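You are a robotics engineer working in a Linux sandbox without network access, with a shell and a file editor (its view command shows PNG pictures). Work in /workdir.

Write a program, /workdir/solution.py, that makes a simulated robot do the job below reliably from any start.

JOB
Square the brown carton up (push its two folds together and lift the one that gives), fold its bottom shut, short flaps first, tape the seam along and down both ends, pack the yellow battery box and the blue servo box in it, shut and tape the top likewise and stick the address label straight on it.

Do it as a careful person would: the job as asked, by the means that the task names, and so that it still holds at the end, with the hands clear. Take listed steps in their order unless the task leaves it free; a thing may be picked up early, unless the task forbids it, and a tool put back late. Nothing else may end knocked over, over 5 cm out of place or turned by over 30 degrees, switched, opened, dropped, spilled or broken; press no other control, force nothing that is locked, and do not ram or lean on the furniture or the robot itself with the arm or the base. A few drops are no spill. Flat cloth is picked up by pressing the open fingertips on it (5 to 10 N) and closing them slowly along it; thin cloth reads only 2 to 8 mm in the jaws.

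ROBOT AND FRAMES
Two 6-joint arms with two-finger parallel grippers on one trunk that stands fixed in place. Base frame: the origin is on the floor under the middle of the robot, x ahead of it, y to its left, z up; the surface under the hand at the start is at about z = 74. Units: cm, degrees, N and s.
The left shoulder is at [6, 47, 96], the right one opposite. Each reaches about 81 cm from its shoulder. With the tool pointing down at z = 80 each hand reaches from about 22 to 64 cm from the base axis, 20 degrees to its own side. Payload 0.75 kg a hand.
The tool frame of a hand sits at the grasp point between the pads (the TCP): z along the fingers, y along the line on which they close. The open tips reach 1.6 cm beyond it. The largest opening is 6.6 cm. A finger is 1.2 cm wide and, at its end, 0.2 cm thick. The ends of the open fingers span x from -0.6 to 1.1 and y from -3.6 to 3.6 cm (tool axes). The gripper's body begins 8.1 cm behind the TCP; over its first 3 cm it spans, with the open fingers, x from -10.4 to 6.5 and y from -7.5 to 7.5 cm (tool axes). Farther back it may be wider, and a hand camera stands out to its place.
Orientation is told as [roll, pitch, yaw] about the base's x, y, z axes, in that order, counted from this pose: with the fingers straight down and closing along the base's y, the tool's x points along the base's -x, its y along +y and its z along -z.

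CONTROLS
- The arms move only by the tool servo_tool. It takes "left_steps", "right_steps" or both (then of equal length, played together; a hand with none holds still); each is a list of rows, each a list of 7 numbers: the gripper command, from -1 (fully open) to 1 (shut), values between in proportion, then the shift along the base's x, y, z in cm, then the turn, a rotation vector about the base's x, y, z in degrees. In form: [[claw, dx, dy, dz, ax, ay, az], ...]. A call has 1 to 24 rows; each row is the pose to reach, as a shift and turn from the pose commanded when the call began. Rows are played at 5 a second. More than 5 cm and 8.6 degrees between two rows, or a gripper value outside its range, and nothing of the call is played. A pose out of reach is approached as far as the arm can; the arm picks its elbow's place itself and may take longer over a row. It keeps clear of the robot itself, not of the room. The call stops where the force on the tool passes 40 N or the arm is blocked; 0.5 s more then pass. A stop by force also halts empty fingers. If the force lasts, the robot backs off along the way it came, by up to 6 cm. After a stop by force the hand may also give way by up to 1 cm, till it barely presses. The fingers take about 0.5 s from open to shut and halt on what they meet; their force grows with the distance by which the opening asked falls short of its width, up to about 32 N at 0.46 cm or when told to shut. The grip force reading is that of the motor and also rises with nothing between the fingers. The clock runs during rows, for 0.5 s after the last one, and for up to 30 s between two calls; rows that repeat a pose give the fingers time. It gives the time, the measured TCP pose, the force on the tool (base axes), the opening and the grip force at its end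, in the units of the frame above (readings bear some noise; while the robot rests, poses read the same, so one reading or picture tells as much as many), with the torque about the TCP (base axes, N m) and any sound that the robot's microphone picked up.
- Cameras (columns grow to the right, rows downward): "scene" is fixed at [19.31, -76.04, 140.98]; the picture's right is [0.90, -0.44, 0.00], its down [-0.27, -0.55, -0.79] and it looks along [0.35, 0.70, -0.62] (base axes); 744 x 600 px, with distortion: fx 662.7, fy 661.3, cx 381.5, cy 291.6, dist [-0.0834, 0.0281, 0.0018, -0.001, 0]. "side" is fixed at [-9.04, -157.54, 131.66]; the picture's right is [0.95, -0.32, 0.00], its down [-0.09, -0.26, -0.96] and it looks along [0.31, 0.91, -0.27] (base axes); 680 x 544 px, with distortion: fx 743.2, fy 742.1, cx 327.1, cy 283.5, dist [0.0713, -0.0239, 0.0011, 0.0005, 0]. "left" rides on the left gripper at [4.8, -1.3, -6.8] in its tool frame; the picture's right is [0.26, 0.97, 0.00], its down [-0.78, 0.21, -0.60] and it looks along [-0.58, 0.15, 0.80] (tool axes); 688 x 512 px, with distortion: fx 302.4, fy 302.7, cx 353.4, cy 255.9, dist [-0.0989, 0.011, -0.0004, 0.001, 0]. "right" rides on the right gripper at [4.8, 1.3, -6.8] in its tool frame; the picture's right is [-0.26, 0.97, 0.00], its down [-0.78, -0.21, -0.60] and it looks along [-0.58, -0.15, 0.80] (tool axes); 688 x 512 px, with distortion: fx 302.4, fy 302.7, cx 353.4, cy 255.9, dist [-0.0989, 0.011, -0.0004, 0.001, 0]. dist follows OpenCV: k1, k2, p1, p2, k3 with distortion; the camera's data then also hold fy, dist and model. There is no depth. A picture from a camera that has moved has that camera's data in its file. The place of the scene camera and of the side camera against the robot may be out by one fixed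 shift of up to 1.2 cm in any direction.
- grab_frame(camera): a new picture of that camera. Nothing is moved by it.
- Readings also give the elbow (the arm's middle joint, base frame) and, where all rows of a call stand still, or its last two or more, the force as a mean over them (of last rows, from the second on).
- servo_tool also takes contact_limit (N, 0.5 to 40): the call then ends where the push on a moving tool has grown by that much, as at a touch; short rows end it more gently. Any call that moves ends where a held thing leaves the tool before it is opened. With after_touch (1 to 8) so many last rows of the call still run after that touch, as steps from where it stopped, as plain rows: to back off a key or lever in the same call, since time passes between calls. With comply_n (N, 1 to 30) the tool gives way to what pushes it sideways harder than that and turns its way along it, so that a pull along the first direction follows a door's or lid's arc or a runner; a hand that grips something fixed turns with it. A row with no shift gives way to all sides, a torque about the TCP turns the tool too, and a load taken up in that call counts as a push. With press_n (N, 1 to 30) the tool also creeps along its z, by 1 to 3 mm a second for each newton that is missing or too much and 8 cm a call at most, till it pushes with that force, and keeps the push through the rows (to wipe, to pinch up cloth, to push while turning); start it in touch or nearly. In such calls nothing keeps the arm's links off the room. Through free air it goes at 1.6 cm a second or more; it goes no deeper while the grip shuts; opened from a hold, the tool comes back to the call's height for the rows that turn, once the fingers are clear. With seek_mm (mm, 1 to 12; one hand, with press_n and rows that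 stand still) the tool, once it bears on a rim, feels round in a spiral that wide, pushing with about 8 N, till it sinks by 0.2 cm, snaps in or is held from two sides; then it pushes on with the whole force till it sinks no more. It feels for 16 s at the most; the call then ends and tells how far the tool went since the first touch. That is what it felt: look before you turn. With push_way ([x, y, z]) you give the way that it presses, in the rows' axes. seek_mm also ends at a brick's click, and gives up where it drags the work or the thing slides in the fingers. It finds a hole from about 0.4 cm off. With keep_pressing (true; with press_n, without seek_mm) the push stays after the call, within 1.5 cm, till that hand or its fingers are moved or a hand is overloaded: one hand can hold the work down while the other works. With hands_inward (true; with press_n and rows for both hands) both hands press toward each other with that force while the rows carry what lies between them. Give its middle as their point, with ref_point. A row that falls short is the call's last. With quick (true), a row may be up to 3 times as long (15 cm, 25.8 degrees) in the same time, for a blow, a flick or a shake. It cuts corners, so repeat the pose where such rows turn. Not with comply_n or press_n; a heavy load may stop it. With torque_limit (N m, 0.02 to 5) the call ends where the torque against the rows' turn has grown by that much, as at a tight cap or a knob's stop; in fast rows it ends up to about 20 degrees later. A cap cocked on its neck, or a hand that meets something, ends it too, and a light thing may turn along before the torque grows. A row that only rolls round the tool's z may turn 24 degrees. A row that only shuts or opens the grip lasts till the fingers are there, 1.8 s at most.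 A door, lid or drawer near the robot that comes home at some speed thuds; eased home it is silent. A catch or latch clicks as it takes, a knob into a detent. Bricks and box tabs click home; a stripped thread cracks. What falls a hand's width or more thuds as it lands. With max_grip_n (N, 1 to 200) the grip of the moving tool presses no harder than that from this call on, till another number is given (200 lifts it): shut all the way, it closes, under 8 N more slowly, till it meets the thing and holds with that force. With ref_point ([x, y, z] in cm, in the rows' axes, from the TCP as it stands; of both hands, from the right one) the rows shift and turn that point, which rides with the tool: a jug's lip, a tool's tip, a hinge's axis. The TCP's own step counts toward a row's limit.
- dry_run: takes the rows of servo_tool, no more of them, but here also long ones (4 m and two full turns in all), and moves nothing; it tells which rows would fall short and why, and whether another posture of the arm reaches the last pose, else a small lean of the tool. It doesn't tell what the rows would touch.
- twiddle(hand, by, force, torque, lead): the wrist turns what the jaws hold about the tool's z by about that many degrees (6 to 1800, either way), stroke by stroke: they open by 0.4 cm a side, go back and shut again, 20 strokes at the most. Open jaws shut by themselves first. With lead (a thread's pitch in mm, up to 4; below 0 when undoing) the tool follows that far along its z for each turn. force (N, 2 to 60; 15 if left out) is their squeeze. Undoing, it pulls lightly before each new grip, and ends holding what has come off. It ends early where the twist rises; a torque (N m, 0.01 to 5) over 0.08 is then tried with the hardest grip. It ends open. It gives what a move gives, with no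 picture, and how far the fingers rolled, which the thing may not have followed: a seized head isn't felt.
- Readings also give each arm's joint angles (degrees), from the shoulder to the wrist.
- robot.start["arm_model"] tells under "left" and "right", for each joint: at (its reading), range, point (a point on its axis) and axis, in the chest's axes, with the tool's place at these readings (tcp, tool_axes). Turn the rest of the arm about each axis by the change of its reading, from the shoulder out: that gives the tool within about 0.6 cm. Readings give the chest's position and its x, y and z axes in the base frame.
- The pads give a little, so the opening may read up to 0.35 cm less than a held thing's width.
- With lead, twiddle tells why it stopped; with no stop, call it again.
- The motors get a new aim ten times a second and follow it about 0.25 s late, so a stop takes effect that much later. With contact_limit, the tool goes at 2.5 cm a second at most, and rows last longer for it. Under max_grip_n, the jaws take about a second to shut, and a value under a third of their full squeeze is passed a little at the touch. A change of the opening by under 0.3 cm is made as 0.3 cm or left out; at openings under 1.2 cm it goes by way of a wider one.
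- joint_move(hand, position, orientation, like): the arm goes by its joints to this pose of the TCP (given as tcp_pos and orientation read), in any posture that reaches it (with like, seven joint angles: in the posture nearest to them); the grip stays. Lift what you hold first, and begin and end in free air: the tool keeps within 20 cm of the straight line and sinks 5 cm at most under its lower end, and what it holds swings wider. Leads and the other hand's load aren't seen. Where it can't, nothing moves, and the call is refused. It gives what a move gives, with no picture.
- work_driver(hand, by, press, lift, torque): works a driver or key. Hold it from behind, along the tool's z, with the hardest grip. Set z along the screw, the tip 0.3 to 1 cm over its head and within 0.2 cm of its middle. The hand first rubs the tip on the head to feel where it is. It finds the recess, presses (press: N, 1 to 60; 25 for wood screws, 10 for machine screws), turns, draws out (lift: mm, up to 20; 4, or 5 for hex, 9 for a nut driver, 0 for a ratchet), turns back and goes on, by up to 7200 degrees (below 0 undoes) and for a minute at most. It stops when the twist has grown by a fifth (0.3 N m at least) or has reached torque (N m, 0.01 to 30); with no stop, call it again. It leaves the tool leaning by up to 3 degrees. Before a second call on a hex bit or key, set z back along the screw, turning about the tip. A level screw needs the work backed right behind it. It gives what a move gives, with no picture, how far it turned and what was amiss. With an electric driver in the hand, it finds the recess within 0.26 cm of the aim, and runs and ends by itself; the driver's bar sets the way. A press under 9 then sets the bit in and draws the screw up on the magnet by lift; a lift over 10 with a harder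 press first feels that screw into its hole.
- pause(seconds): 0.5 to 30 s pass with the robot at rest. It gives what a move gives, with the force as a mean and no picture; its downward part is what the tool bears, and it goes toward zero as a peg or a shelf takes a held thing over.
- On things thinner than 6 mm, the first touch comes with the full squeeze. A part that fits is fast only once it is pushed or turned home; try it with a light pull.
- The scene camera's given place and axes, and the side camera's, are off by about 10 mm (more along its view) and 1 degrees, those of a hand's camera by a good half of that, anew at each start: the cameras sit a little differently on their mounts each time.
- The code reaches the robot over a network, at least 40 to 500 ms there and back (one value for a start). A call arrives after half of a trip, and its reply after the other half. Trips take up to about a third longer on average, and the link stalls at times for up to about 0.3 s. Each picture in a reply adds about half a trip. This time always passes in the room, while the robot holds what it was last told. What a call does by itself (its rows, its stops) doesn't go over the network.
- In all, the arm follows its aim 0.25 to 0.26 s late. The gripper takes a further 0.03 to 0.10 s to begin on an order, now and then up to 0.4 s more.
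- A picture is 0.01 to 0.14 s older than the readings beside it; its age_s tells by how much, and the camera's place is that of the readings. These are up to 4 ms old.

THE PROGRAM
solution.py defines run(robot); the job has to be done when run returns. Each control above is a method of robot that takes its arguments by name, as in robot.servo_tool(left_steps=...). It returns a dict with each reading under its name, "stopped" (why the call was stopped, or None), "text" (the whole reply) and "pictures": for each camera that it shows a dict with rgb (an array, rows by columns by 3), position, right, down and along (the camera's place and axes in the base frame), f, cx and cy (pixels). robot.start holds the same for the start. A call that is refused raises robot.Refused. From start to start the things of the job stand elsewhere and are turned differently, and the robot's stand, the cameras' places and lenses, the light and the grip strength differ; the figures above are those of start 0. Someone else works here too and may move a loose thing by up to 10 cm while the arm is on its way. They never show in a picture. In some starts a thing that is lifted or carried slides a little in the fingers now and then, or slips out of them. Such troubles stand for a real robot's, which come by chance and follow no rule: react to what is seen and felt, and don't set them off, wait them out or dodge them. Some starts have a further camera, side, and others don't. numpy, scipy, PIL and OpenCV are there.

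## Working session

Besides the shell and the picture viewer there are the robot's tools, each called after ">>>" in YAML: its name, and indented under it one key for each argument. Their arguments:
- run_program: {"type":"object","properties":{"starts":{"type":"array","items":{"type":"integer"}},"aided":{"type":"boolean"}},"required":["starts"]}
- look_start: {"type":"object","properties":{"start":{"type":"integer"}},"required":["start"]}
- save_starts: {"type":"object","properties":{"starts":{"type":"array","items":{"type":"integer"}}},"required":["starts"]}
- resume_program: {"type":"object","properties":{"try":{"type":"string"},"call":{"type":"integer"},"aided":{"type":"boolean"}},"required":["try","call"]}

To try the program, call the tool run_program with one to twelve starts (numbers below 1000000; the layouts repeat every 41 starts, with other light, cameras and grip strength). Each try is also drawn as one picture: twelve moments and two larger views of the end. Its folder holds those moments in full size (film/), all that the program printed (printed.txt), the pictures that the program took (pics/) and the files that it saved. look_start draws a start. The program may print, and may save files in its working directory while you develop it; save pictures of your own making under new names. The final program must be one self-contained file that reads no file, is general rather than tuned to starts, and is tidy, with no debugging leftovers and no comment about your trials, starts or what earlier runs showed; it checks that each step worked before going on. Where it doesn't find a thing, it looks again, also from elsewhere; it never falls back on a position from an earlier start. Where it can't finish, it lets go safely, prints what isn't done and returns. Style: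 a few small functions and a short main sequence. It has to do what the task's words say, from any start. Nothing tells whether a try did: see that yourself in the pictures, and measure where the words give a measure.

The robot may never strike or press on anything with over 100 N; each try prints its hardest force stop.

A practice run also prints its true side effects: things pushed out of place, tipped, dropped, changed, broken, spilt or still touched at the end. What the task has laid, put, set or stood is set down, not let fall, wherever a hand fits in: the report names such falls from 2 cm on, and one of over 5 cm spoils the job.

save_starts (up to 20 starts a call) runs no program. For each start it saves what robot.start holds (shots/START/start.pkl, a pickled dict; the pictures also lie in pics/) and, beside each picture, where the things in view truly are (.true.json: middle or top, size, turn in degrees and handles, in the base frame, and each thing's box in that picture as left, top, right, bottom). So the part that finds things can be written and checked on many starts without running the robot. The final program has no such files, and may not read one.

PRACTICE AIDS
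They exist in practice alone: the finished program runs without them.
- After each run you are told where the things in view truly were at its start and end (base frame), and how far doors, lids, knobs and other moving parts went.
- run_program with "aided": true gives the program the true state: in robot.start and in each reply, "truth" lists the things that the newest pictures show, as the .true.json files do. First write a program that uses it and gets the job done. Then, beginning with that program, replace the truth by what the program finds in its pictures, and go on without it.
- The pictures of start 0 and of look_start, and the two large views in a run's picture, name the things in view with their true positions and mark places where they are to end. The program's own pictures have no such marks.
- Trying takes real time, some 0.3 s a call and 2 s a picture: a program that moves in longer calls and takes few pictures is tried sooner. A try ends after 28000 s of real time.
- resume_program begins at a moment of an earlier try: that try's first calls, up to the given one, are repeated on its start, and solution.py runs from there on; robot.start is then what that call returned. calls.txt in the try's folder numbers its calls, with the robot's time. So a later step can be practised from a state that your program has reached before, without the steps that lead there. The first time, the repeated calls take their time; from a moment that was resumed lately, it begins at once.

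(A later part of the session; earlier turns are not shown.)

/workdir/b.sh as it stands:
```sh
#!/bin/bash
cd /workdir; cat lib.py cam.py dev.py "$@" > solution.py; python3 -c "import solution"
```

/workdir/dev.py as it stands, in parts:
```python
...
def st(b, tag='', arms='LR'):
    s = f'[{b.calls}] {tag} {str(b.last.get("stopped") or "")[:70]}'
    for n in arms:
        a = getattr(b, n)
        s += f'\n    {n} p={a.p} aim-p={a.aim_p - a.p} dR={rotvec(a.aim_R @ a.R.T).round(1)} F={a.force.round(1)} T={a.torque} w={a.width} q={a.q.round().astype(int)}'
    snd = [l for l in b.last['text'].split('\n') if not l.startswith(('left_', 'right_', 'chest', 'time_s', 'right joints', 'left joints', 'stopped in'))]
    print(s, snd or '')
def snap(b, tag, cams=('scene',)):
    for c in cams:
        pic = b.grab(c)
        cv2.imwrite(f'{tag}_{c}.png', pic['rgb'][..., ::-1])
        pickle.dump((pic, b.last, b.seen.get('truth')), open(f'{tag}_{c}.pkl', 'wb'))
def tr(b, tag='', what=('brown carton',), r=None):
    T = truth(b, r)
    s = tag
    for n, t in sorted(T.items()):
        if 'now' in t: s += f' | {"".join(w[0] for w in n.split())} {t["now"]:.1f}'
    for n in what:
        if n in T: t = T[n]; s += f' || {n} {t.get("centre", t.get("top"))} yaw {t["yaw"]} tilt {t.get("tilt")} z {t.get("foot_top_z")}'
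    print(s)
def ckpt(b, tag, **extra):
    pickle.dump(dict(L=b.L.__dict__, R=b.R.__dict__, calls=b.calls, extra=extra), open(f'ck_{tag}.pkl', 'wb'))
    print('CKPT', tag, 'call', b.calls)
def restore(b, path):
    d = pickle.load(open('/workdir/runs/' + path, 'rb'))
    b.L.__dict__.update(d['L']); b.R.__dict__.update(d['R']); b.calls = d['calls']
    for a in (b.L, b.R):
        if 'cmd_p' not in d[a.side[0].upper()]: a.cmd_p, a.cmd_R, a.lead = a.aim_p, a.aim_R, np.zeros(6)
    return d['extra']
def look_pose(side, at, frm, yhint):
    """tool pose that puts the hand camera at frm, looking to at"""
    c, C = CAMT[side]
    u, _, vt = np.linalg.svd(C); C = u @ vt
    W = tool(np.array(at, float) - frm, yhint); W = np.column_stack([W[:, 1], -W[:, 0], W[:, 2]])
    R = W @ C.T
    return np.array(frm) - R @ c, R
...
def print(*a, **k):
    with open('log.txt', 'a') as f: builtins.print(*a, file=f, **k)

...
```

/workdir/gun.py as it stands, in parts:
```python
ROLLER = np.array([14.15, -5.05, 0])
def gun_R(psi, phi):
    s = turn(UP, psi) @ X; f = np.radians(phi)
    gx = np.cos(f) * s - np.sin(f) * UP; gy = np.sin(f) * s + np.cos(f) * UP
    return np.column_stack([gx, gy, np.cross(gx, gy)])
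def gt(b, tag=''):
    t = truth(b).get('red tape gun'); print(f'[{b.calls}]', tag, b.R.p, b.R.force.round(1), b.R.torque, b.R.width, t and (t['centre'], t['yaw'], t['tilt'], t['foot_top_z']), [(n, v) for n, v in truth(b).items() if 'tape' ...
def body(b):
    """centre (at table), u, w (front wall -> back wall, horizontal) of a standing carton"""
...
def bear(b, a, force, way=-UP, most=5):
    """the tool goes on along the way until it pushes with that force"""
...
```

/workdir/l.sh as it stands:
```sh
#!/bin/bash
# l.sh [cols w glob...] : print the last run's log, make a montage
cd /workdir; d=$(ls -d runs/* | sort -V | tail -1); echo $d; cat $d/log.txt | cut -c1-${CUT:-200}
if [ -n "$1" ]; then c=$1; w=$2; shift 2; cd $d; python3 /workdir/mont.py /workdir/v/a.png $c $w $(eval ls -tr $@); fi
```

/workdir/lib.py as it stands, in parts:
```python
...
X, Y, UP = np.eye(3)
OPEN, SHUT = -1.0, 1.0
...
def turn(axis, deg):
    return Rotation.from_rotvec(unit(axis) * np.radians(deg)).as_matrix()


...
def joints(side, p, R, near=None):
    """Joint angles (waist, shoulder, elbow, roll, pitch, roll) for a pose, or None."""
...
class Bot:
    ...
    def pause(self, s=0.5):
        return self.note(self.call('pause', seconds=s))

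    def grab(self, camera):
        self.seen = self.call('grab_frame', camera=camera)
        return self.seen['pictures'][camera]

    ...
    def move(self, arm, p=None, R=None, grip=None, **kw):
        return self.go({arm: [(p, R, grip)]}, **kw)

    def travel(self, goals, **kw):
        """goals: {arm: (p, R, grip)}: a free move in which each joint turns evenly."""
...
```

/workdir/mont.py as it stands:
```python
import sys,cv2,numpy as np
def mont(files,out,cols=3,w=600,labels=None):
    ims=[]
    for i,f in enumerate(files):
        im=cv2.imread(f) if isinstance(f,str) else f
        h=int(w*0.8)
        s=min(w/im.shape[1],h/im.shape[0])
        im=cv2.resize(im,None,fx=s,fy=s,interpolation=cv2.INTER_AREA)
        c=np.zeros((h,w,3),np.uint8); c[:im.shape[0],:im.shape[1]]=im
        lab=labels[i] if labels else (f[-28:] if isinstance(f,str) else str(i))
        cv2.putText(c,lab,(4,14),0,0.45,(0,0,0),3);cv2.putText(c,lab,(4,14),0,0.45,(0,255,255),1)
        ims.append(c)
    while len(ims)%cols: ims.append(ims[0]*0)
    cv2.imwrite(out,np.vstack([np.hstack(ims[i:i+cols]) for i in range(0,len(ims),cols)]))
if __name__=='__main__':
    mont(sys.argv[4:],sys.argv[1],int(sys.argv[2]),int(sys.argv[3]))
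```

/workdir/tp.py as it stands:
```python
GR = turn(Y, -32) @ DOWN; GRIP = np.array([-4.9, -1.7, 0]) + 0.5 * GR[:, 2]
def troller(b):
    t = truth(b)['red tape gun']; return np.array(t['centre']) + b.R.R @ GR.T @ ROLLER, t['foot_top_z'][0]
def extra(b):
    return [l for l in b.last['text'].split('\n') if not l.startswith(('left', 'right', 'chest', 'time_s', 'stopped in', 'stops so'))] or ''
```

>>> resume_program:
  try: "056_start13"
  call: 241
  aided: true

```text
start 13: the program ran to its end; ended at 555 s after 24 calls; force stops 0; side effects: parcel back bottom is still touched; parcel gun is still touched; picture: runs/058_start13/film.png
truly, at the start (base frame, cm): brown carton middle [37.1, 2.3, 74.2], turned -90.0 degrees; yellow battery box middle [39.3, 23.6, 75.7], turned -106.0 degrees; brown carton inside top [33.2, 2.3, 81.3], turned -90.0 degrees; blue servo box middle [30.3, 22.1, 75.4], turned 24.0 degrees; address label middle [51.9, 19.0, 81.5], turned -102.0 degrees; brown carton back bottom flap middle [29.0, -11.7, 75.1], turned to 0.0 degrees (shut 90.0, open 0.0); brown carton back wall middle [37.1, -11.7, 75.1], turned to 178.0 degrees (shut 90.0, open 0.0); brown carton right bottom flap middle [29.4, -14.7, 74.4], turned to -0.0 degrees (shut 90.0, open 0.0); brown carton front bottom flap middle [29.0, 2.3, 74.2], turned to 0.0 degrees (shut 90.0, open 0.0); brown carton left bottom flap middle [29.4, 5.3, 74.8], turned to 0.0 degrees (shut 90.0, open 0.0); brown carton right wall middle [37.2, -14.8, 74.4], turned to 2.0 degrees (shut 90.0, open 0.0); brown carton left wall middle [37.1, 5.3, 74.8], turned to 2.0 degrees (shut 90.0, open 0.0); brown carton back top flap middle [45.3, -11.7, 75.1], turned to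 0.0 degrees (shut 90.0, open 0.0); brown carton right top flap middle [44.9, -14.7, 74.4], turned to -0.0 degrees (shut 90.0, open 0.0); brown carton front top flap middle [45.3, 2.3, 74.2], turned to 0.0 degrees (shut 90.0, open 0.0); brown carton left top flap middle [44.9, 5.3, 74.8], turned to 0.0 degrees (shut 90.0, open 0.0)
truly, at the end (base frame, cm): brown carton middle [39.0, -4.0, 85.6], turned 167.0 degrees; yellow battery box middle [39.3, 23.6, 75.7], turned -106.0 degrees; brown carton inside top [37.4, -10.9, 89.6], turned 167.0 degrees; blue servo box middle [30.3, 22.1, 75.4], turned 24.0 degrees; address label middle [51.9, 19.0, 81.5], turned -102.0 degrees; brown carton right bottom flap middle [30.5, -9.5, 89.1], turned to 101.9 degrees (shut 90.0, open 0.0); brown carton back bottom flap middle [36.0, -14.3, 90.2], turned to 90.7 degrees (shut 90.0, open 0.0); brown carton right wall middle [27.2, -8.6, 85.6], turned to 87.4 degrees (shut 90.0, open 0.0); brown carton front bottom flap middle [38.2, -7.4, 90.2], turned to 89.5 degrees (shut 90.0, open 0.0); red tape gun middle [40.8, -12.2, 106.6], turned 1.0 degrees; brown carton back wall middle [35.2, -17.8, 85.6], turned to 92.6 degrees (shut 90.0, open 0.0); brown carton left bottom flap middle [43.6, -12.2, 89.6], turned to 94.1 degrees (shut 90.0, open 0.0); brown carton right top flap middle [27.2, -8.6, 77.9], turned to 1.1 degrees (shut 90.0, open 0.0); brown carton back top flap middle [35.2, -17.9, 77.5], turned to -1.1 degrees (shut 90.0, open 0.0); brown carton left wall middle [47.0, -13.2, 85.6], turned to 87.4 degrees (shut 90.0, open 0.0); brown carton front top flap middle [39.0, -4.0, 77.5], turned to 0.1 degrees (shut 90.0, open 0.0)
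truly, parts that move: brown carton back bottom flap turns from 90 (shut) to 0 (open) degrees: 0 at the start, 0 to 90.7 on the way, 90.7 at the end; brown carton back wall turns from 90 (shut) to 0 (open) degrees: 178 at the start, 92.6 to 178 on the way, 92.6 at the end; brown carton right bottom flap turns from 90 (shut) to 0 (open) degrees: -0 at the start, -0 to 101.9 on the way, 101.9 at the end; brown carton front bottom flap turns from 90 (shut) to 0 (open) degrees: 0 at the start, 0 to 89.5 on the way, 89.5 at the end; brown carton left bottom flap turns from 90 (shut) to 0 (open) degrees: 0 at the start, 0 to 94.1 on the way, 94.1 at the end; brown carton right wall turns from 90 (shut) to 0 (open) degrees: 2 at the start, 2 to 87.4 on the way, 87.4 at the end; brown carton left wall turns from 90 (shut) to 0 (open) degrees: 2 at the start, 2 to 87.4 on the way, 87.4 at the end; brown carton back top flap turns from 90 (shut) to 0 (open) degrees: 0 at the start, -2.1 to 0 on the way, -1.1 at the end
```

```bash
cd /workdir; CUT=360 ./l.sh 3 560 '[abcd]_*.png'
```

```text
runs/058_start13
[244] low roller al 13.8 side 1.0 up -5.4 (-5.7) F 2.4 1.7 -1.1 w 2.16 lag [-0.08 -0.12 -0.35] carton [ 37.55 -12.    85.6 ] 
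[245] in 12 roller al 12.3 side 0.4 up -7.0 (-7.3) F 9.1 6.9 -4.8 w 2.16 lag [-0.69  0.08  1.29] carton [ 37.55 -12.    85.6 ] 
[246] in 11 roller al 12.1 side 0.2 up -6.8 (-7.1) F 11.2 7.0 -4.6 w 2.16 lag [-0.91  0.34  1.13] carton [ 37.55 -12.    85.6 ] 
[247] in 10 roller al 11.8 side -0.1 up -6.7 (-7.2) F 13.0 6.6 -4.1 w 2.18 lag [-1.2   0.72  1.1 ] carton [ 37.55 -11.95  85.65] 
[248] in 9 roller al 10.9 side 0.3 up -6.7 (-7.3) F 13.2 7.2 -5.1 w 2.21 lag [-1.17  0.53  1.06] carton [ 37.25 -11.3   85.65] 
[249] in 8 roller al 10.2 side 0.5 up -6.6 (-7.1) F 14.4 7.3 -4.8 w 2.24 lag [-1.34  0.57  0.84] carton [ 37.1 -10.9  85.6] 
[251] up -2 roller al 9.9 side 0.2 up -4.7 (-5.4) F 5.5 0.1 -9.2 w 2.26 lag [-0.97  0.45  1.57] carton [ 37.1 -10.9  85.6] ['heard: rip']
[252] up 0 roller al 9.9 side 0.3 up -2.8 (-3.5) F 4.7 0.4 -8.7 w 2.26 lag [-1.06  0.3   1.62] carton [ 37.1 -10.9  85.6] ['heard: rip']
[253] up 2 roller al 9.9 side 0.4 up -1.0 (-1.6) F 5.3 0.6 -10.8 w 2.26 lag [-1.21  0.24  1.75] carton [ 37.1 -10.9  85.6] ['heard: rip']
[254] up 3 roller al 9.5 side 0.6 up 0.3 (-0.3) F 3.6 0.6 -7.7 w 2.26 lag [-1.02  0.05  1.36] carton [ 37.1 -10.9  85.6] 
[256] corner roller al 9.0 side 0.7 up 1.3 (0.7) F 2.0 -0.3 -7.0 w 2.26 lag [-0.88 -0.1   1.34] carton [ 37.1 -10.9  85.6] 
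[258] down 2 roller al 6.9 side 1.2 up 1.1 (0.6) F 6.9 5.1 5.1 w 2.18 lag [-0.68 -0.24 -0.5 ] carton [ 37.1 -10.8  85.6] ['heard: rip']
[259] down 1 roller al 6.8 side 1.4 up 1.1 (0.6) F 6.1 5.0 8.3 w 2.18 lag [-0.44 -0.2  -1.46] carton [ 37.1 -10.8  85.6] 
[260] down 0 roller al 6.9 side 1.6 up 1.1 (0.6) F 5.8 4.2 12.8 w 2.18 lag [-0.32 -0.2  -2.37] carton [ 37.1 -10.8  85.6] 
[261] along roller al 2.3 side 1.4 up 1.1 (0.6) F 8.3 3.5 11.5 w 2.18 lag [-0.9   0.1  -2.33] carton [ 37.1 -10.9  85.6] ['heard: rip, rip']
 | bbf 90.7 | btf -1.1 | bw 92.6 | fbf 89.5 | ftf 0.1 | lbf 94.1 | lw 87.4 | rbf 101.8 | rtf 1.1 | rw 87.4 || brown carton [39.0, -4.0, 85.6] yaw 167.0 tilt 90 z [81.1, 90.2]
['brown carton', 'yellow battery box', 'inside', 'blue servo box', 'address label', 'right bottom flap', 'back bottom flap', 'right wall', 'front bottom flap', 'red tape gun', 'back wall', 'left bottom flap', 'right top flap', 'back top flap', 'left wall', 'front top flap']
CKPT b call 265
```

View /workdir/v/a.png

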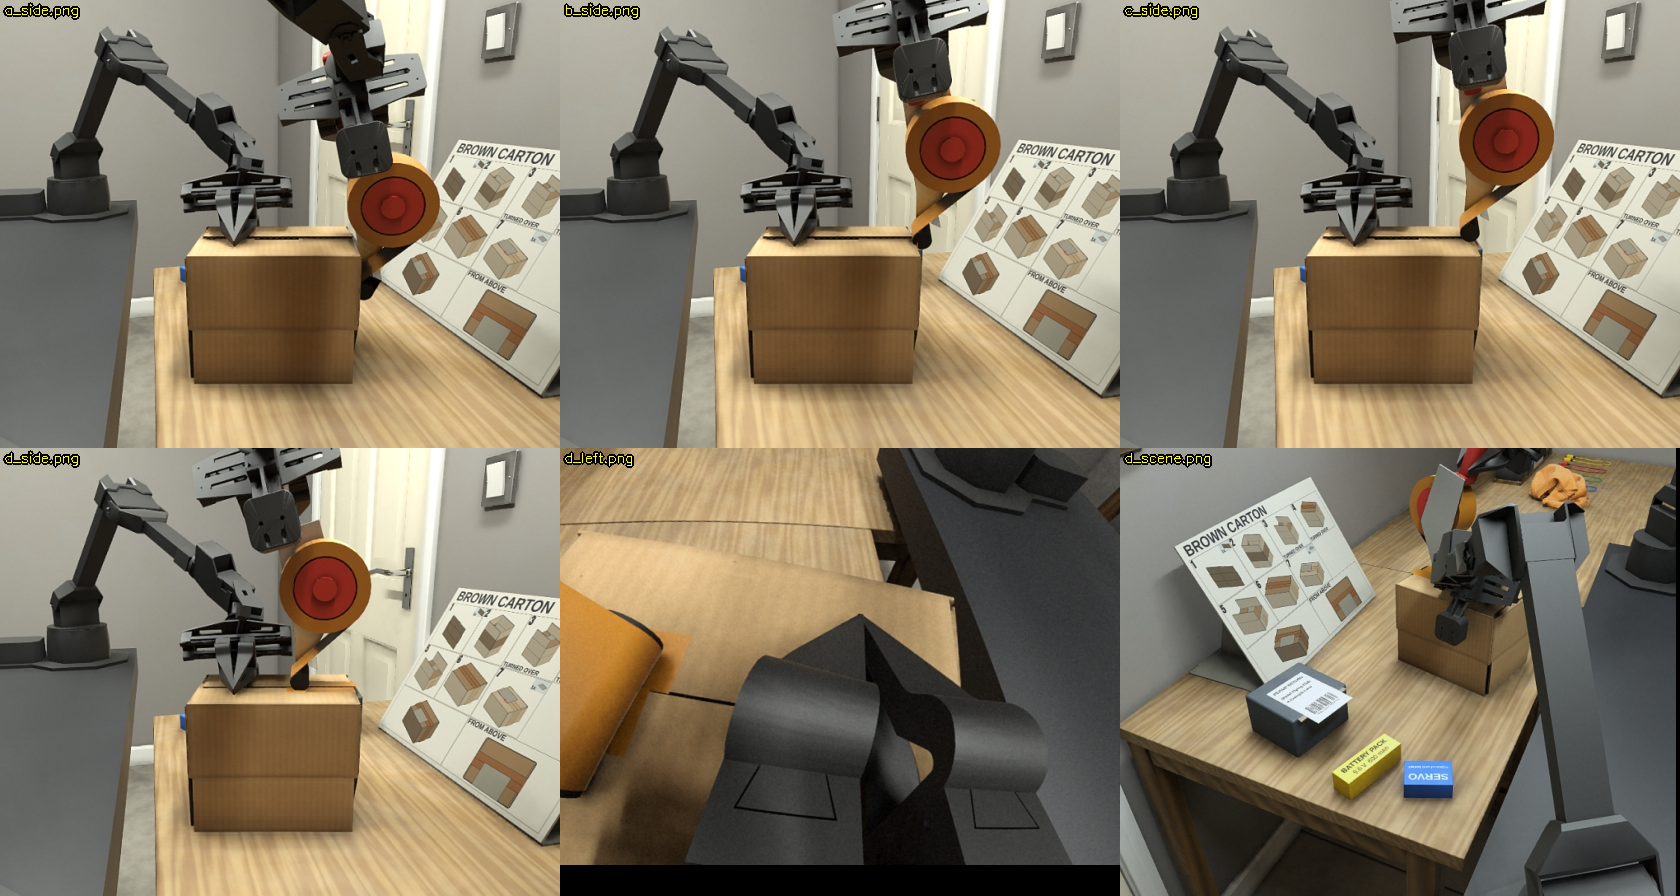

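```bash
cd /workdir
cat > e.py <<'E'
def run(robot):
    b = Bot(robot); L, R = b.L, b.R
    restore(b, '058_start13/ck_b.pkl'); b.grab('side'); b.pause()
    c, u, w = body(b); u = -u; w = np.cross(UP, u); psi = np.degrees(np.arctan2(u[1], u[0])); top = c + 4.9 * UP
    def at(al, up, phi=78, side=0):
        G = gun_R(psi, phi); return top + al * u + up * UP + side * w + G @ (GRIP - ROLLER), G @ GR
    def rep(tag):
        p, z = troller(b); d = p - top; print(f'[{b.calls}] {tag} roller al {d @ u:.1f} side {d @ w:.1f} up {d[2]:.1f} ({z + 1.2 - top[2]:.1f}) F {R.force @ u:.1f} {R.force @ w:.1f} {R.force[2]:.1f} w {R.width} lag {R.aim_p - R.p} carton {body(b)[0]}', extra(b))
    go = lambda *p, **k: b.go({R: list(p)}, lead=False, **k)
    z = L.p[2]; p = L.aim_p.copy(); p[2] = z + 2; b.move(L, p, step=0.7); tr(b, 'L up')
    p = top - 2 * u + 5.3 * w - L.aim_R @ [-0.6, 0, 1.6]; p[2] = z + 2; b.move(L, p); bear(b, L, 18); tr(b, 'L aside')
    go(at(-9, 1), step=0.6); rep('along'); snap(b, 'a', ['left', 'side']); ckpt(b, 'a')
    go(at(-11, 2.5), at(-13, 2.5), step=0.6); rep('over'); snap(b, 'b', ['side'])
    go(at(-17.5, 2.5), step=0.6); rep('out'); snap(b, 'c', ['side', 'left']); ckpt(b, 'b')
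    for phi in (88, 98, 108, 118):
        go(at(-17.5, 2.5, phi), step=1, ang=3); rep(f'phi {phi}'); snap(b, f'd{phi}', ['side'])
    go(at(-19, 7, 118), step=1); rep('away'); snap(b, 'e', ['side', 'left']); tr(b)
    ckpt(b, 'c')
E
./b.sh gun.py tp.py e.py
```

```text
(no output)
```

>>> resume_program:
  try: "058_start13"
  call: 265
  aided: true

```text
start 13: the program ran to its end; ended at 595 s after 30 calls; force stops 0; side effects: parcel front bottom is still touched; parcel gun is still touched; picture: runs/059_start13/film.png
truly, at the start (base frame, cm): brown carton middle [37.1, 2.3, 74.2], turned -90.0 degrees; yellow battery box middle [39.3, 23.6, 75.7], turned -106.0 degrees; brown carton inside top [33.2, 2.3, 81.3], turned -90.0 degrees; blue servo box middle [30.3, 22.1, 75.4], turned 24.0 degrees; address label middle [51.9, 19.0, 81.5], turned -102.0 degrees; brown carton back bottom flap middle [29.0, -11.7, 75.1], turned to 0.0 degrees (shut 90.0, open 0.0); brown carton back wall middle [37.1, -11.7, 75.1], turned to 178.0 degrees (shut 90.0, open 0.0); brown carton right bottom flap middle [29.4, -14.7, 74.4], turned to -0.0 degrees (shut 90.0, open 0.0); brown carton front bottom flap middle [29.0, 2.3, 74.2], turned to 0.0 degrees (shut 90.0, open 0.0); brown carton left bottom flap middle [29.4, 5.3, 74.8], turned to 0.0 degrees (shut 90.0, open 0.0); brown carton right wall middle [37.2, -14.8, 74.4], turned to 2.0 degrees (shut 90.0, open 0.0); brown carton left wall middle [37.1, 5.3, 74.8], turned to 2.0 degrees (shut 90.0, open 0.0); brown carton back top flap middle [45.3, -11.7, 75.1], turned to 0.0 degrees (shut 90.0, open 0.0); brown carton right top flap middle [44.9, -14.7, 74.4], turned to -0.0 degrees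 (shut 90.0, open 0.0); brown carton front top flap middle [45.3, 2.3, 74.2], turned to 0.0 degrees (shut 90.0, open 0.0); brown carton left top flap middle [44.9, 5.3, 74.8], turned to 0.0 degrees (shut 90.0, open 0.0)
truly, at the end (base frame, cm): brown carton middle [39.0, -3.9, 85.6], turned 167.0 degrees; yellow battery box middle [39.3, 23.6, 75.7], turned -106.0 degrees; brown carton inside top [37.4, -10.9, 89.6], turned 167.0 degrees; blue servo box middle [30.3, 22.1, 75.4], turned 24.0 degrees; address label middle [51.9, 19.0, 81.5], turned -102.0 degrees; brown carton front bottom flap middle [38.2, -7.4, 90.2], turned to 90.0 degrees (shut 90.0, open 0.0); brown carton right bottom flap middle [30.6, -9.5, 89.2], turned to 100.0 degrees (shut 90.0, open 0.0); red tape gun middle [29.1, -8.7, 105.5], turned 166.0 degrees; brown carton back bottom flap middle [36.0, -14.3, 90.2], turned to 90.6 degrees (shut 90.0, open 0.0); brown carton left bottom flap middle [43.6, -12.2, 89.6], turned to 94.1 degrees (shut 90.0, open 0.0); brown carton right wall middle [27.2, -8.6, 85.6], turned to 87.4 degrees (shut 90.0, open 0.0); brown carton back wall middle [35.2, -17.8, 85.6], turned to 92.6 degrees (shut 90.0, open 0.0); brown carton front top flap middle [39.0, -3.9, 77.5], turned to 0.5 degrees (shut 90.0, open 0.0); brown carton left wall middle [47.0, -13.1, 85.6], turned to 87.4 degrees (shut 90.0, open 0.0); brown carton right top flap middle [27.2, -8.6, 77.9], turned to 1.1 degrees (shut 90.0, open 0.0); brown carton back top flap middle [35.2, -17.8, 77.5], turned to -1.6 degrees (shut 90.0, open 0.0)
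truly, parts that move: brown carton back bottom flap turns from 90 (shut) to 0 (open) degrees: 0 at the start, 0 to 90.7 on the way, 90.6 at the end; brown carton back wall turns from 90 (shut) to 0 (open) degrees: 178 at the start, 92.6 to 178 on the way, 92.6 at the end; brown carton right bottom flap turns from 90 (shut) to 0 (open) degrees: -0 at the start, -0 to 102.2 on the way, 100 at the end; brown carton front bottom flap turns from 90 (shut) to 0 (open) degrees: 0 at the start, 0 to 90 on the way, 90 at the end; brown carton left bottom flap turns from 90 (shut) to 0 (open) degrees: 0 at the start, 0 to 94.1 on the way, 94.1 at the end; brown carton right wall turns from 90 (shut) to 0 (open) degrees: 2 at the start, 2 to 87.4 on the way, 87.4 at the end; brown carton left wall turns from 90 (shut) to 0 (open) degrees: 2 at the start, 2 to 87.4 on the way, 87.4 at the end; brown carton back top flap turns from 90 (shut) to 0 (open) degrees: 0 at the start, -2.1 to 0 on the way, -1.6 at the end
```

```bash
cd /workdir; CUT=360 ./l.sh 4 480 '[abcde]*_*.png'
```

```text
runs/059_start13
L up | bbf 90.7 | btf -1.1 | bw 92.6 | fbf 89.5 | ftf 0.1 | lbf 94.1 | lw 87.4 | rbf 102.2 | rtf 1.1 | rw 87.4 || brown carton [39.0, -4.0, 85.6] yaw 167.0 tilt 90 z [81.1, 90.2]
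L aside | bbf 90.7 | btf -1.6 | bw 92.6 | fbf 89.6 | ftf 0.5 | lbf 94.1 | lw 87.4 | rbf 102.2 | rtf 1.1 | rw 87.4 || brown carton [39.0, -3.9, 85.6] yaw 167.0 tilt 90 z [81.1, 90.2]
[277] along roller al -7.7 side 1.0 up 1.1 (0.7) F 4.0 5.9 3.7 w 2.26 lag [-0.36 -0.5  -1.31] carton [ 37.1  -10.85  85.6 ] ['heard: rip, rip, rip']
CKPT a call 279
[280] over roller al -12.7 side 0.3 up 0.8 (0.6) F 1.8 8.1 -2.4 w 2.16 lag [-0.08 -0.77  0.29] carton [ 37.1  -10.85  85.6 ] ['heard: rip']
[282] out roller al -16.8 side 0.6 up 1.1 (0.8) F 1.7 8.4 -2.9 w 2.16 lag [-0.11 -0.89  0.03] carton [ 37.1  -10.85  85.6 ] 
CKPT b call 284
[285] phi 88 roller al -17.4 side 0.1 up 1.2 (1.2) F -2.5 -4.8 -7.7 w 2.16 lag [ 0.3  -0.33 -0.24] carton [ 37.1  -10.85  85.6 ] 
[287] phi 98 roller al -17.6 side 0.1 up 1.6 (0.2) F -4.0 -6.1 -7.9 w 2.16 lag [ 0.17 -0.13 -0.62] carton [ 37.1  -10.85  85.6 ] 
[289] phi 108 roller al -17.9 side 0.1 up 1.5 (-1.6) F -5.1 -5.6 -7.6 w 2.16 lag [ 0.24 -0.04 -0.58] carton [ 37.1  -10.85  85.6 ] 
[291] phi 118 roller al -18.2 side 0.0 up 1.5 (-3.3) F -6.1 -5.5 -6.5 w 2.16 lag [ 0.31 -0.   -0.51] carton [ 37.1  -10.85  85.6 ] 
[293] away roller al -19.3 side 0.2 up 4.7 (-0.4) F 0.1 0.2 -8.5 w 2.16 lag [-0.51 -0.4   1.03] carton [ 37.1  -10.85  85.6 ] ['heard: snap']
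 | bbf 90.6 | btf -1.6 | bw 92.6 | fbf 90.0 | ftf 0.5 | lbf 94.1 | lw 87.4 | rbf 100.2 | rtf 1.1 | rw 87.4 || brown carton [39.0, -3.9, 85.6] yaw 167.0 tilt 90 z [81.1, 90.2]
CKPT c call 295
```

View /workdir/v/a.png

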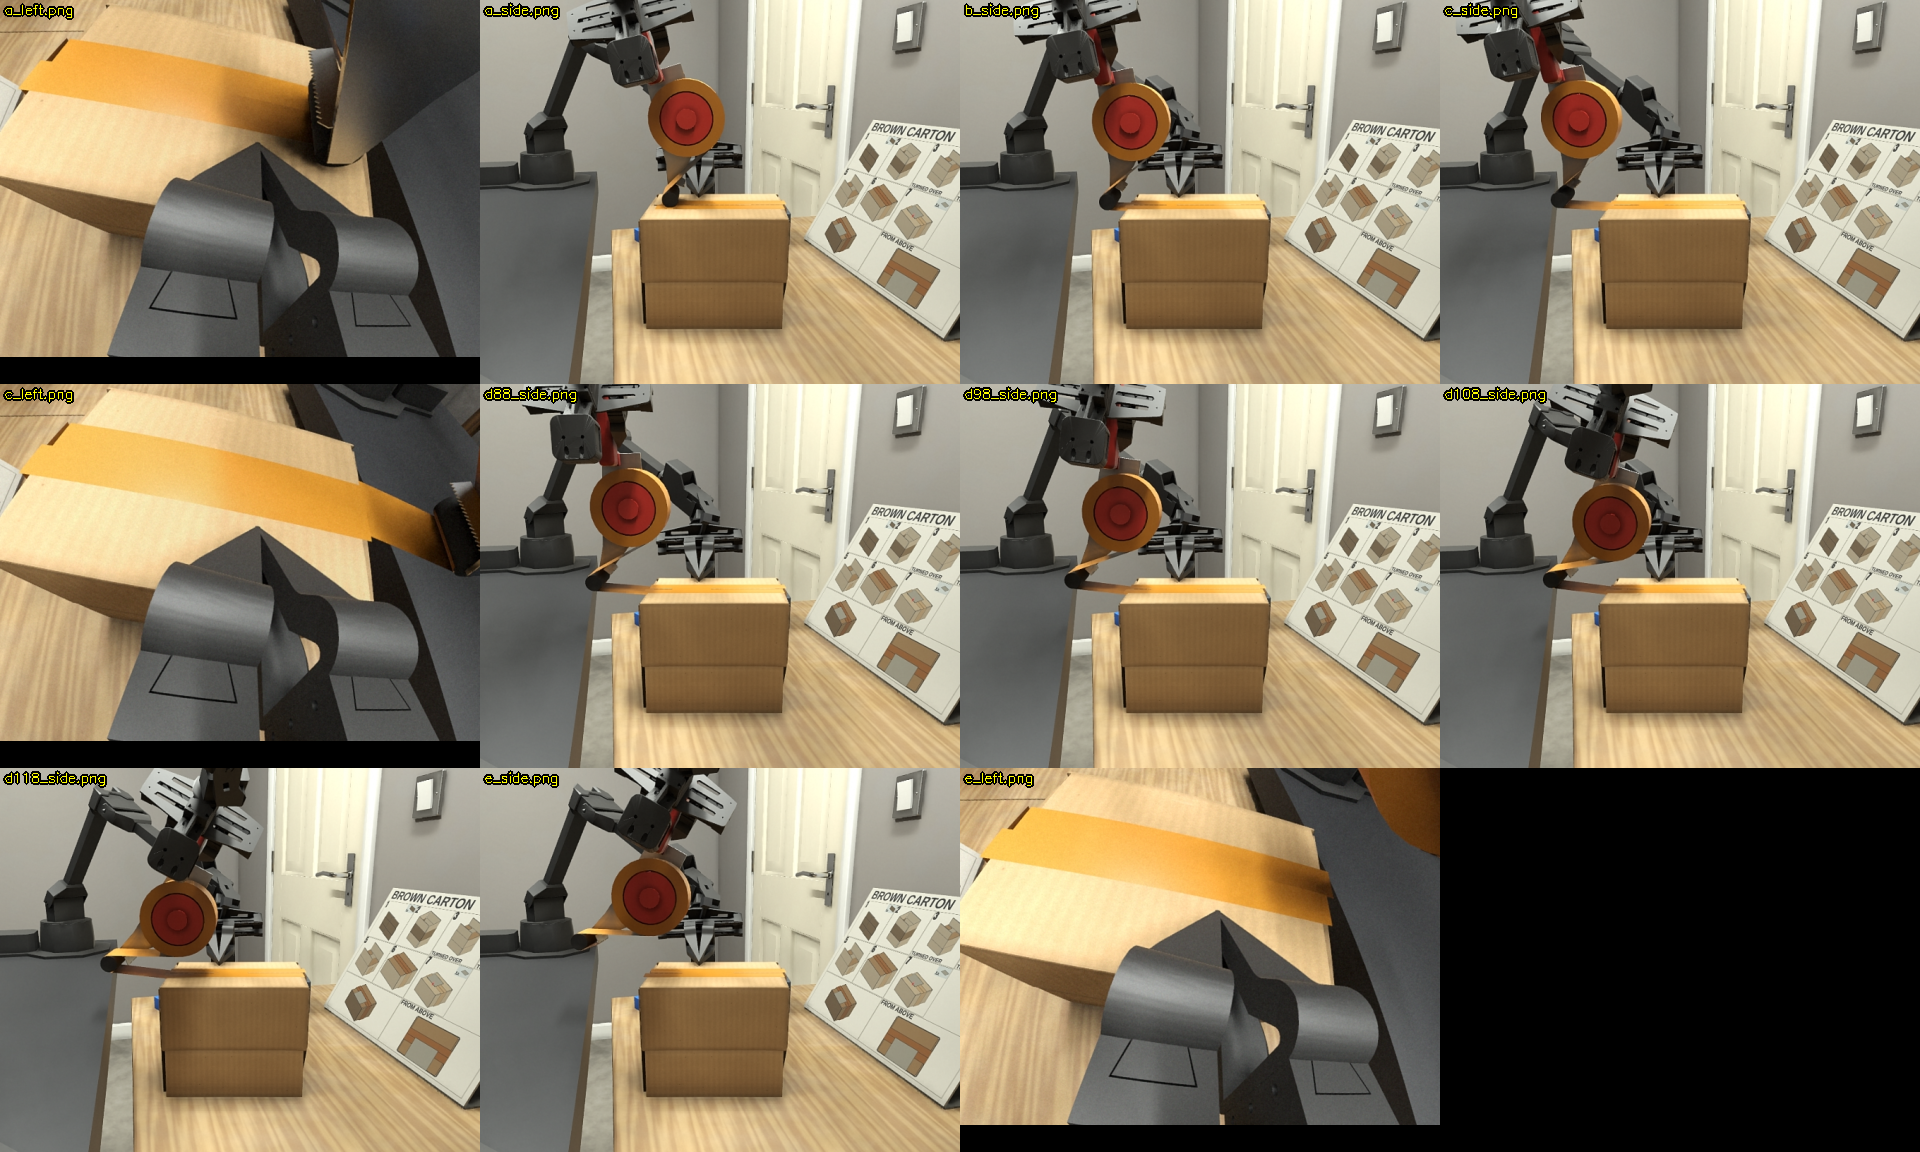

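```bash
cd /workdir
cat > e.py <<'E'
def run(robot):
    b = Bot(robot); L, R = b.L, b.R
    restore(b, '059_start13/ck_c.pkl'); b.grab('side'); b.pause()
    c, u, w = body(b); u = -u; w = np.cross(UP, u); top = c + 4.9 * UP
    b.move(R, R.aim_p + 6 * UP)
    g0 = np.array([43, -47.7, 76.9])
    def lay(up, pitch):
        G = turn(Y, pitch); nose = g0 + np.array([14.15, 0, 0]); return nose + up * UP + G @ (GRIP - [14.15, 0, 0]), G @ GR
    b.travel({R: (*lay(20, 32), SHUT)}); gt(b, 'over'); snap(b, 'a', ['side', 'scene']); st(b, '', 'R')
    for up, pitch in ((5, 32), (2, 25), (2, 15), (2, 5), (1, 0), (0, 0)):
        b.go({R: [lay(up, pitch)]}, step=1); gt(b, f'{up} {pitch}')
    snap(b, 'b', ['side'])
    b.move(R, grip=-0.4); gt(b, 'open'); b.move(R, R.aim_p - 8 * R.aim_R[:, 2], free=True); b.move(R, R.aim_p + 15 * UP); gt(b, 'off')
    b.move(L, L.aim_p + 9 * UP + 8 * w, free=True)
    ckpt(b, 'a')
    for tag, at_, frm in (('c', c - 10 * u + 2 * UP, c - 19 * u - 12 * w + 12 * UP), ('d', c + 10 * u + 2 * UP, c + 19 * u - 12 * w + 12 * UP)):
        p, Rm = look_pose('right', at_, frm, np.cross(UP, at_ - frm)); print(joints('right', p, Rm))
        b.travel({R: (p + 8 * UP, Rm, OPEN)}); b.move(R, p); snap(b, tag, ['right']); b.move(R, p + 8 * UP)
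    snap(b, 'e', ['scene'])
E
./b.sh gun.py tp.py e.py
```

```text
(no output)
```

>>> resume_program:
  try: "059_start13"
  call: 295
  aided: true

```text
start 13: the program ran to its end; ended at 645 s after 27 calls; force stops 0; side effects: none; picture: runs/060_start13/film.png
truly, at the start (base frame, cm): brown carton middle [37.1, 2.3, 74.2], turned -90.0 degrees; yellow battery box middle [39.3, 23.6, 75.7], turned -106.0 degrees; brown carton inside top [33.2, 2.3, 81.3], turned -90.0 degrees; blue servo box middle [30.3, 22.1, 75.4], turned 24.0 degrees; address label middle [51.9, 19.0, 81.5], turned -102.0 degrees; brown carton back bottom flap middle [29.0, -11.7, 75.1], turned to 0.0 degrees (shut 90.0, open 0.0); brown carton back wall middle [37.1, -11.7, 75.1], turned to 178.0 degrees (shut 90.0, open 0.0); brown carton right bottom flap middle [29.4, -14.7, 74.4], turned to -0.0 degrees (shut 90.0, open 0.0); brown carton front bottom flap middle [29.0, 2.3, 74.2], turned to 0.0 degrees (shut 90.0, open 0.0); brown carton left bottom flap middle [29.4, 5.3, 74.8], turned to 0.0 degrees (shut 90.0, open 0.0); brown carton right wall middle [37.2, -14.8, 74.4], turned to 2.0 degrees (shut 90.0, open 0.0); brown carton left wall middle [37.1, 5.3, 74.8], turned to 2.0 degrees (shut 90.0, open 0.0); brown carton back top flap middle [45.3, -11.7, 75.1], turned to 0.0 degrees (shut 90.0, open 0.0); brown carton right top flap middle [44.9, -14.7, 74.4], turned to -0.0 degrees (shut 90.0, open 0.0); brown carton front top flap middle [45.3, 2.3, 74.2], turned to 0.0 degrees (shut 90.0, open 0.0); brown carton left top flap middle [44.9, 5.3, 74.8], turned to 0.0 degrees (shut 90.0, open 0.0)
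truly, at the end (base frame, cm): brown carton middle [39.0, -3.9, 85.6], turned 167.0 degrees; yellow battery box middle [39.3, 23.6, 75.7], turned -106.0 degrees; brown carton inside top [37.4, -10.9, 89.6], turned 167.0 degrees; blue servo box middle [30.3, 22.1, 75.4], turned 24.0 degrees; address label middle [51.9, 19.0, 81.5], turned -102.0 degrees; brown carton front bottom flap middle [38.2, -7.4, 90.2], turned to 90.1 degrees (shut 90.0, open 0.0); brown carton left bottom flap middle [43.6, -12.2, 89.6], turned to 94.1 degrees (shut 90.0, open 0.0); brown carton right bottom flap middle [30.6, -9.5, 89.4], turned to 97.3 degrees (shut 90.0, open 0.0); brown carton left wall middle [47.0, -13.1, 85.6], turned to 87.4 degrees (shut 90.0, open 0.0); brown carton back bottom flap middle [36.0, -14.3, 90.2], turned to 90.5 degrees (shut 90.0, open 0.0); brown carton right wall middle [27.2, -8.6, 85.6], turned to 87.4 degrees (shut 90.0, open 0.0); brown carton back wall middle [35.2, -17.8, 85.6], turned to 92.6 degrees (shut 90.0, open 0.0); brown carton front top flap middle [39.0, -3.9, 77.5], turned to 0.5 degrees (shut 90.0, open 0.0); brown carton left top flap middle [46.5, -13.0, 77.9], turned to 8.1 degrees (shut 90.0, open 0.0); brown carton right top flap middle [27.2, -8.6, 77.9], turned to 1.1 degrees (shut 90.0, open 0.0); brown carton back top flap middle [35.2, -17.9, 77.5], turned to -1.6 degrees (shut 90.0, open 0.0)
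truly, parts that move: brown carton back bottom flap turns from 90 (shut) to 0 (open) degrees: 0 at the start, 0 to 90.7 on the way, 90.5 at the end; brown carton back wall turns from 90 (shut) to 0 (open) degrees: 178 at the start, 92.6 to 178 on the way, 92.6 at the end; brown carton right bottom flap turns from 90 (shut) to 0 (open) degrees: -0 at the start, -0 to 102.2 on the way, 97.3 at the end; brown carton front bottom flap turns from 90 (shut) to 0 (open) degrees: 0 at the start, 0 to 90.1 on the way, 90.1 at the end; brown carton left bottom flap turns from 90 (shut) to 0 (open) degrees: 0 at the start, 0 to 94.1 on the way, 94.1 at the end; brown carton right wall turns from 90 (shut) to 0 (open) degrees: 2 at the start, 2 to 87.4 on the way, 87.4 at the end; brown carton left wall turns from 90 (shut) to 0 (open) degrees: 2 at the start, 2 to 87.4 on the way, 87.4 at the end; brown carton back top flap turns from 90 (shut) to 0 (open) degrees: 0 at the start, -1.6 to 0 on the way, -1.6 at the end
```

```bash
cd /workdir; CUT=360 ./l.sh 3 600 '[abcde]*_*.png'
```

```text
runs/060_start13
[300] over [ 40.83 -49.59 107.5 ] [-8.3  1.  -9. ] [-0.05  0.03 -0.03] 2.16 ([45.4, -48.0, 104.3], -1.0, 42, [91.9, 116.7])  
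[302]  
    R p=[ 40.83 -49.59 107.5 ] aim-p=[ 0.16  0.19 -1.01] dR=[-1.6 -3.9 -0.6] F=[-8.3  1.  -9. ] T=[-0.05  0.03 -0.03] w=2.16 q=[-5  1 86  1 97 -6] 
[303] 5 32 [ 40.41 -49.47  91.45] [ 1.6 -0.2 -0.5] [-0.04  0.5   0.  ] 2.16 ([45.2, -47.9, 88.5], -2.0, 38, [76.6, 100.4])  
[304] 2 25 [ 39.16 -49.36  86.54] [1.4 0.5 0.4] [-0.11  0.51 -0.01] 2.16 ([44.3, -47.7, 84.1], -2.0, 31, [73.5, 94.7])  
[305] 2 15 [ 38.02 -49.43  83.45] [ 5.4  0.1 -4.7] [-0.19  0.34 -0.02] 2.16 ([43.5, -47.7, 81.9], -1.0, 21, [73.6, 90.2])  
STOP 306 out of reach ["right hand out of reach, approached as far as the arm can: row 4 (row 4: the arm can't take that pose from this posture; short by 0.6 cm and 1.0 degrees)"]
[306] 2 5 [ 37.52 -49.34  80.79] [ 1.5 -1.8 -0.5] [0.02 0.38 0.08] 2.16 ([43.3, -47.2, 80.0], 0.0, 12, [73.8, 86.1])  
STOP 307 out of reach ["right hand out of reach, approached as far as the arm can: row 1 (row 1: the arm can't take that pose from this posture; short by 1.3 cm and 1.0 degrees)"]
[307] 1 0 [ 37.54 -49.35  80.7 ] [ 0.9 -0.7 -0.3] [-0.01  0.14  0.07] 2.16 ([43.3, -47.1, 79.9], 0.0, 12, [73.8, 85.9])  
REACH right 4 5 [ 38.36 -49.4   76.48] [ 0.53 -0.   -0.85] [  -6.29   18.21  148.55  169.66   18.89 -175.55]
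STOP 308 out of reach ["right hand out of reach, approached as far as the arm can: row 1 (row 1: the arm can't take that pose from this posture; short by 1.3 cm and 0.0 degrees)"]
[308] 0 0 [ 37.45 -49.4   80.36] [ 0.7 -0.3 -0.2] [-0.05 -0.15  0.1 ] 2.16 ([43.2, -47.1, 79.7], 0.0, 11, [73.8, 85.5])  
[310] open [ 37.41 -49.44  80.29] [-0.8 -0.3 -0. ] [ 0.02  0.02 -0.05] 4.68 ([42.6, -47.9, 76.9], 0.0, 0, [74.0, 79.8])  
[312] off [ 34.31 -49.43 102.56] [ 1.4 -0.2 -4.8] [ 0.04 -0.16  0.  ] 4.68 ([42.6, -47.9, 76.9], 0.0, 0, [74.0, 79.8])  
CKPT a call 313
[ 70.69  -3.08 122.14 -14.09  44.81  24.07]
[  23.6    33.98   67.25   19.95   79.44 -109.19]
```

View /workdir/v/a.png

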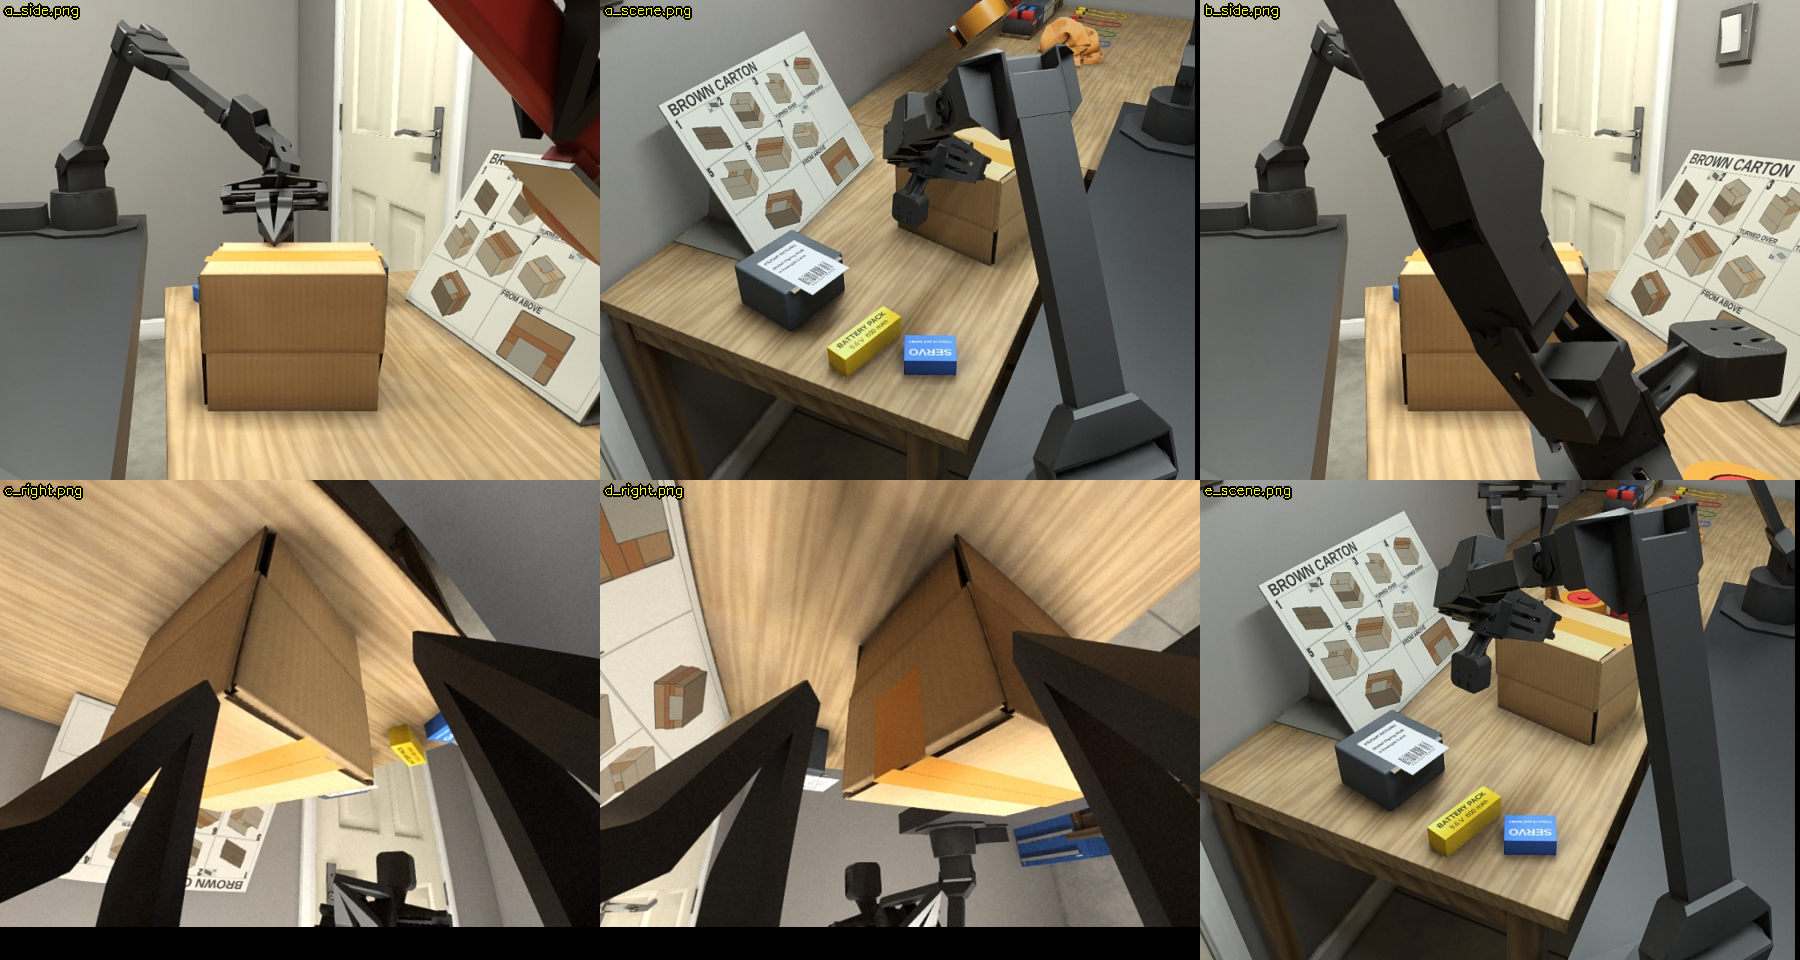

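```bash
cd /workdir
cat >> tp.py <<'E'
class Job:
    def __init__(s, b):
        s.b = b; c, u, w = body(b); s.u = -u; s.w = np.cross(UP, s.u); s.psi = np.degrees(np.arctan2(s.u[1], s.u[0])); s.top = c + 4.9 * UP
    def at(s, al, up, phi=78, side=0):
        G = gun_R(s.psi, phi); return s.top + al * s.u + up * UP + side * s.w + G @ (GRIP - ROLLER), G @ GR
    def rep(s, tag):
        b = s.b; R = b.R; p, z = troller(b); d = p - s.top
        print(f'[{b.calls}] {tag} roller al {d @ s.u:.1f} side {d @ s.w:.1f} up {d[2]:.1f} ({z + 1.2 - s.top[2]:.1f}) F {R.force @ s.u:.1f} {R.force @ s.w:.1f} {R.force[2]:.1f} w {R.width} q {R.q.round()} carton {body(b)[0]}', extra(b))
    def go(s, *p, **k):
        s.b.go({s.b.R: [s.at(*a) for a in p]}, lead=False, **{'step': 0.6, 'ang': 3, **k}); s.rep(p[-1])
E
cat > e.py <<'E'
def run(robot):
    b = Bot(robot); L, R = b.L, b.R
    restore(b, '059_start13/ck_a.pkl'); b.grab('side'); b.pause()
    j = Job(b)
    j.go((-9, 1.8, 65), (-9, 1.8, 50), (-9, 1.8, 35), step=1.2); snap(b, 'a', ['side']); ckpt(b, 'a')
    for al, up in ((-10.5, 1.3), (-11.5, 0), (-11, -1.5), (-10, -3), (-10, -5), (-10, -6.5)):
        j.go((al, up, 35))
    snap(b, 'b', ['side']); ckpt(b, 'b')
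    j.go((-13, -6.5, 35)); snap(b, 'c', ['side'])
    j.go((-15, -8, 35)); j.go((-17, -5, 50)); j.go((-17, 6, 60)); snap(b, 'd', ['side', 'scene'])
    b.move(L, L.aim_p + 9 * UP + 8 * j.w, free=True)
    c = j.top - 4.9 * UP; at_ = c - 10 * j.u + 2 * UP; frm = c - 17 * j.u + 12 * j.w + 8 * UP
    j.go((-10, 8, 78, -20), step=2.5)
    p, Rm = look_pose('left', at_, frm, np.cross(UP, at_ - frm)); b.travel({L: (p, Rm, OPEN)}); snap(b, 'e', ['left'])
E
./b.sh gun.py tp.py e.py
```

```text
(no output)
```

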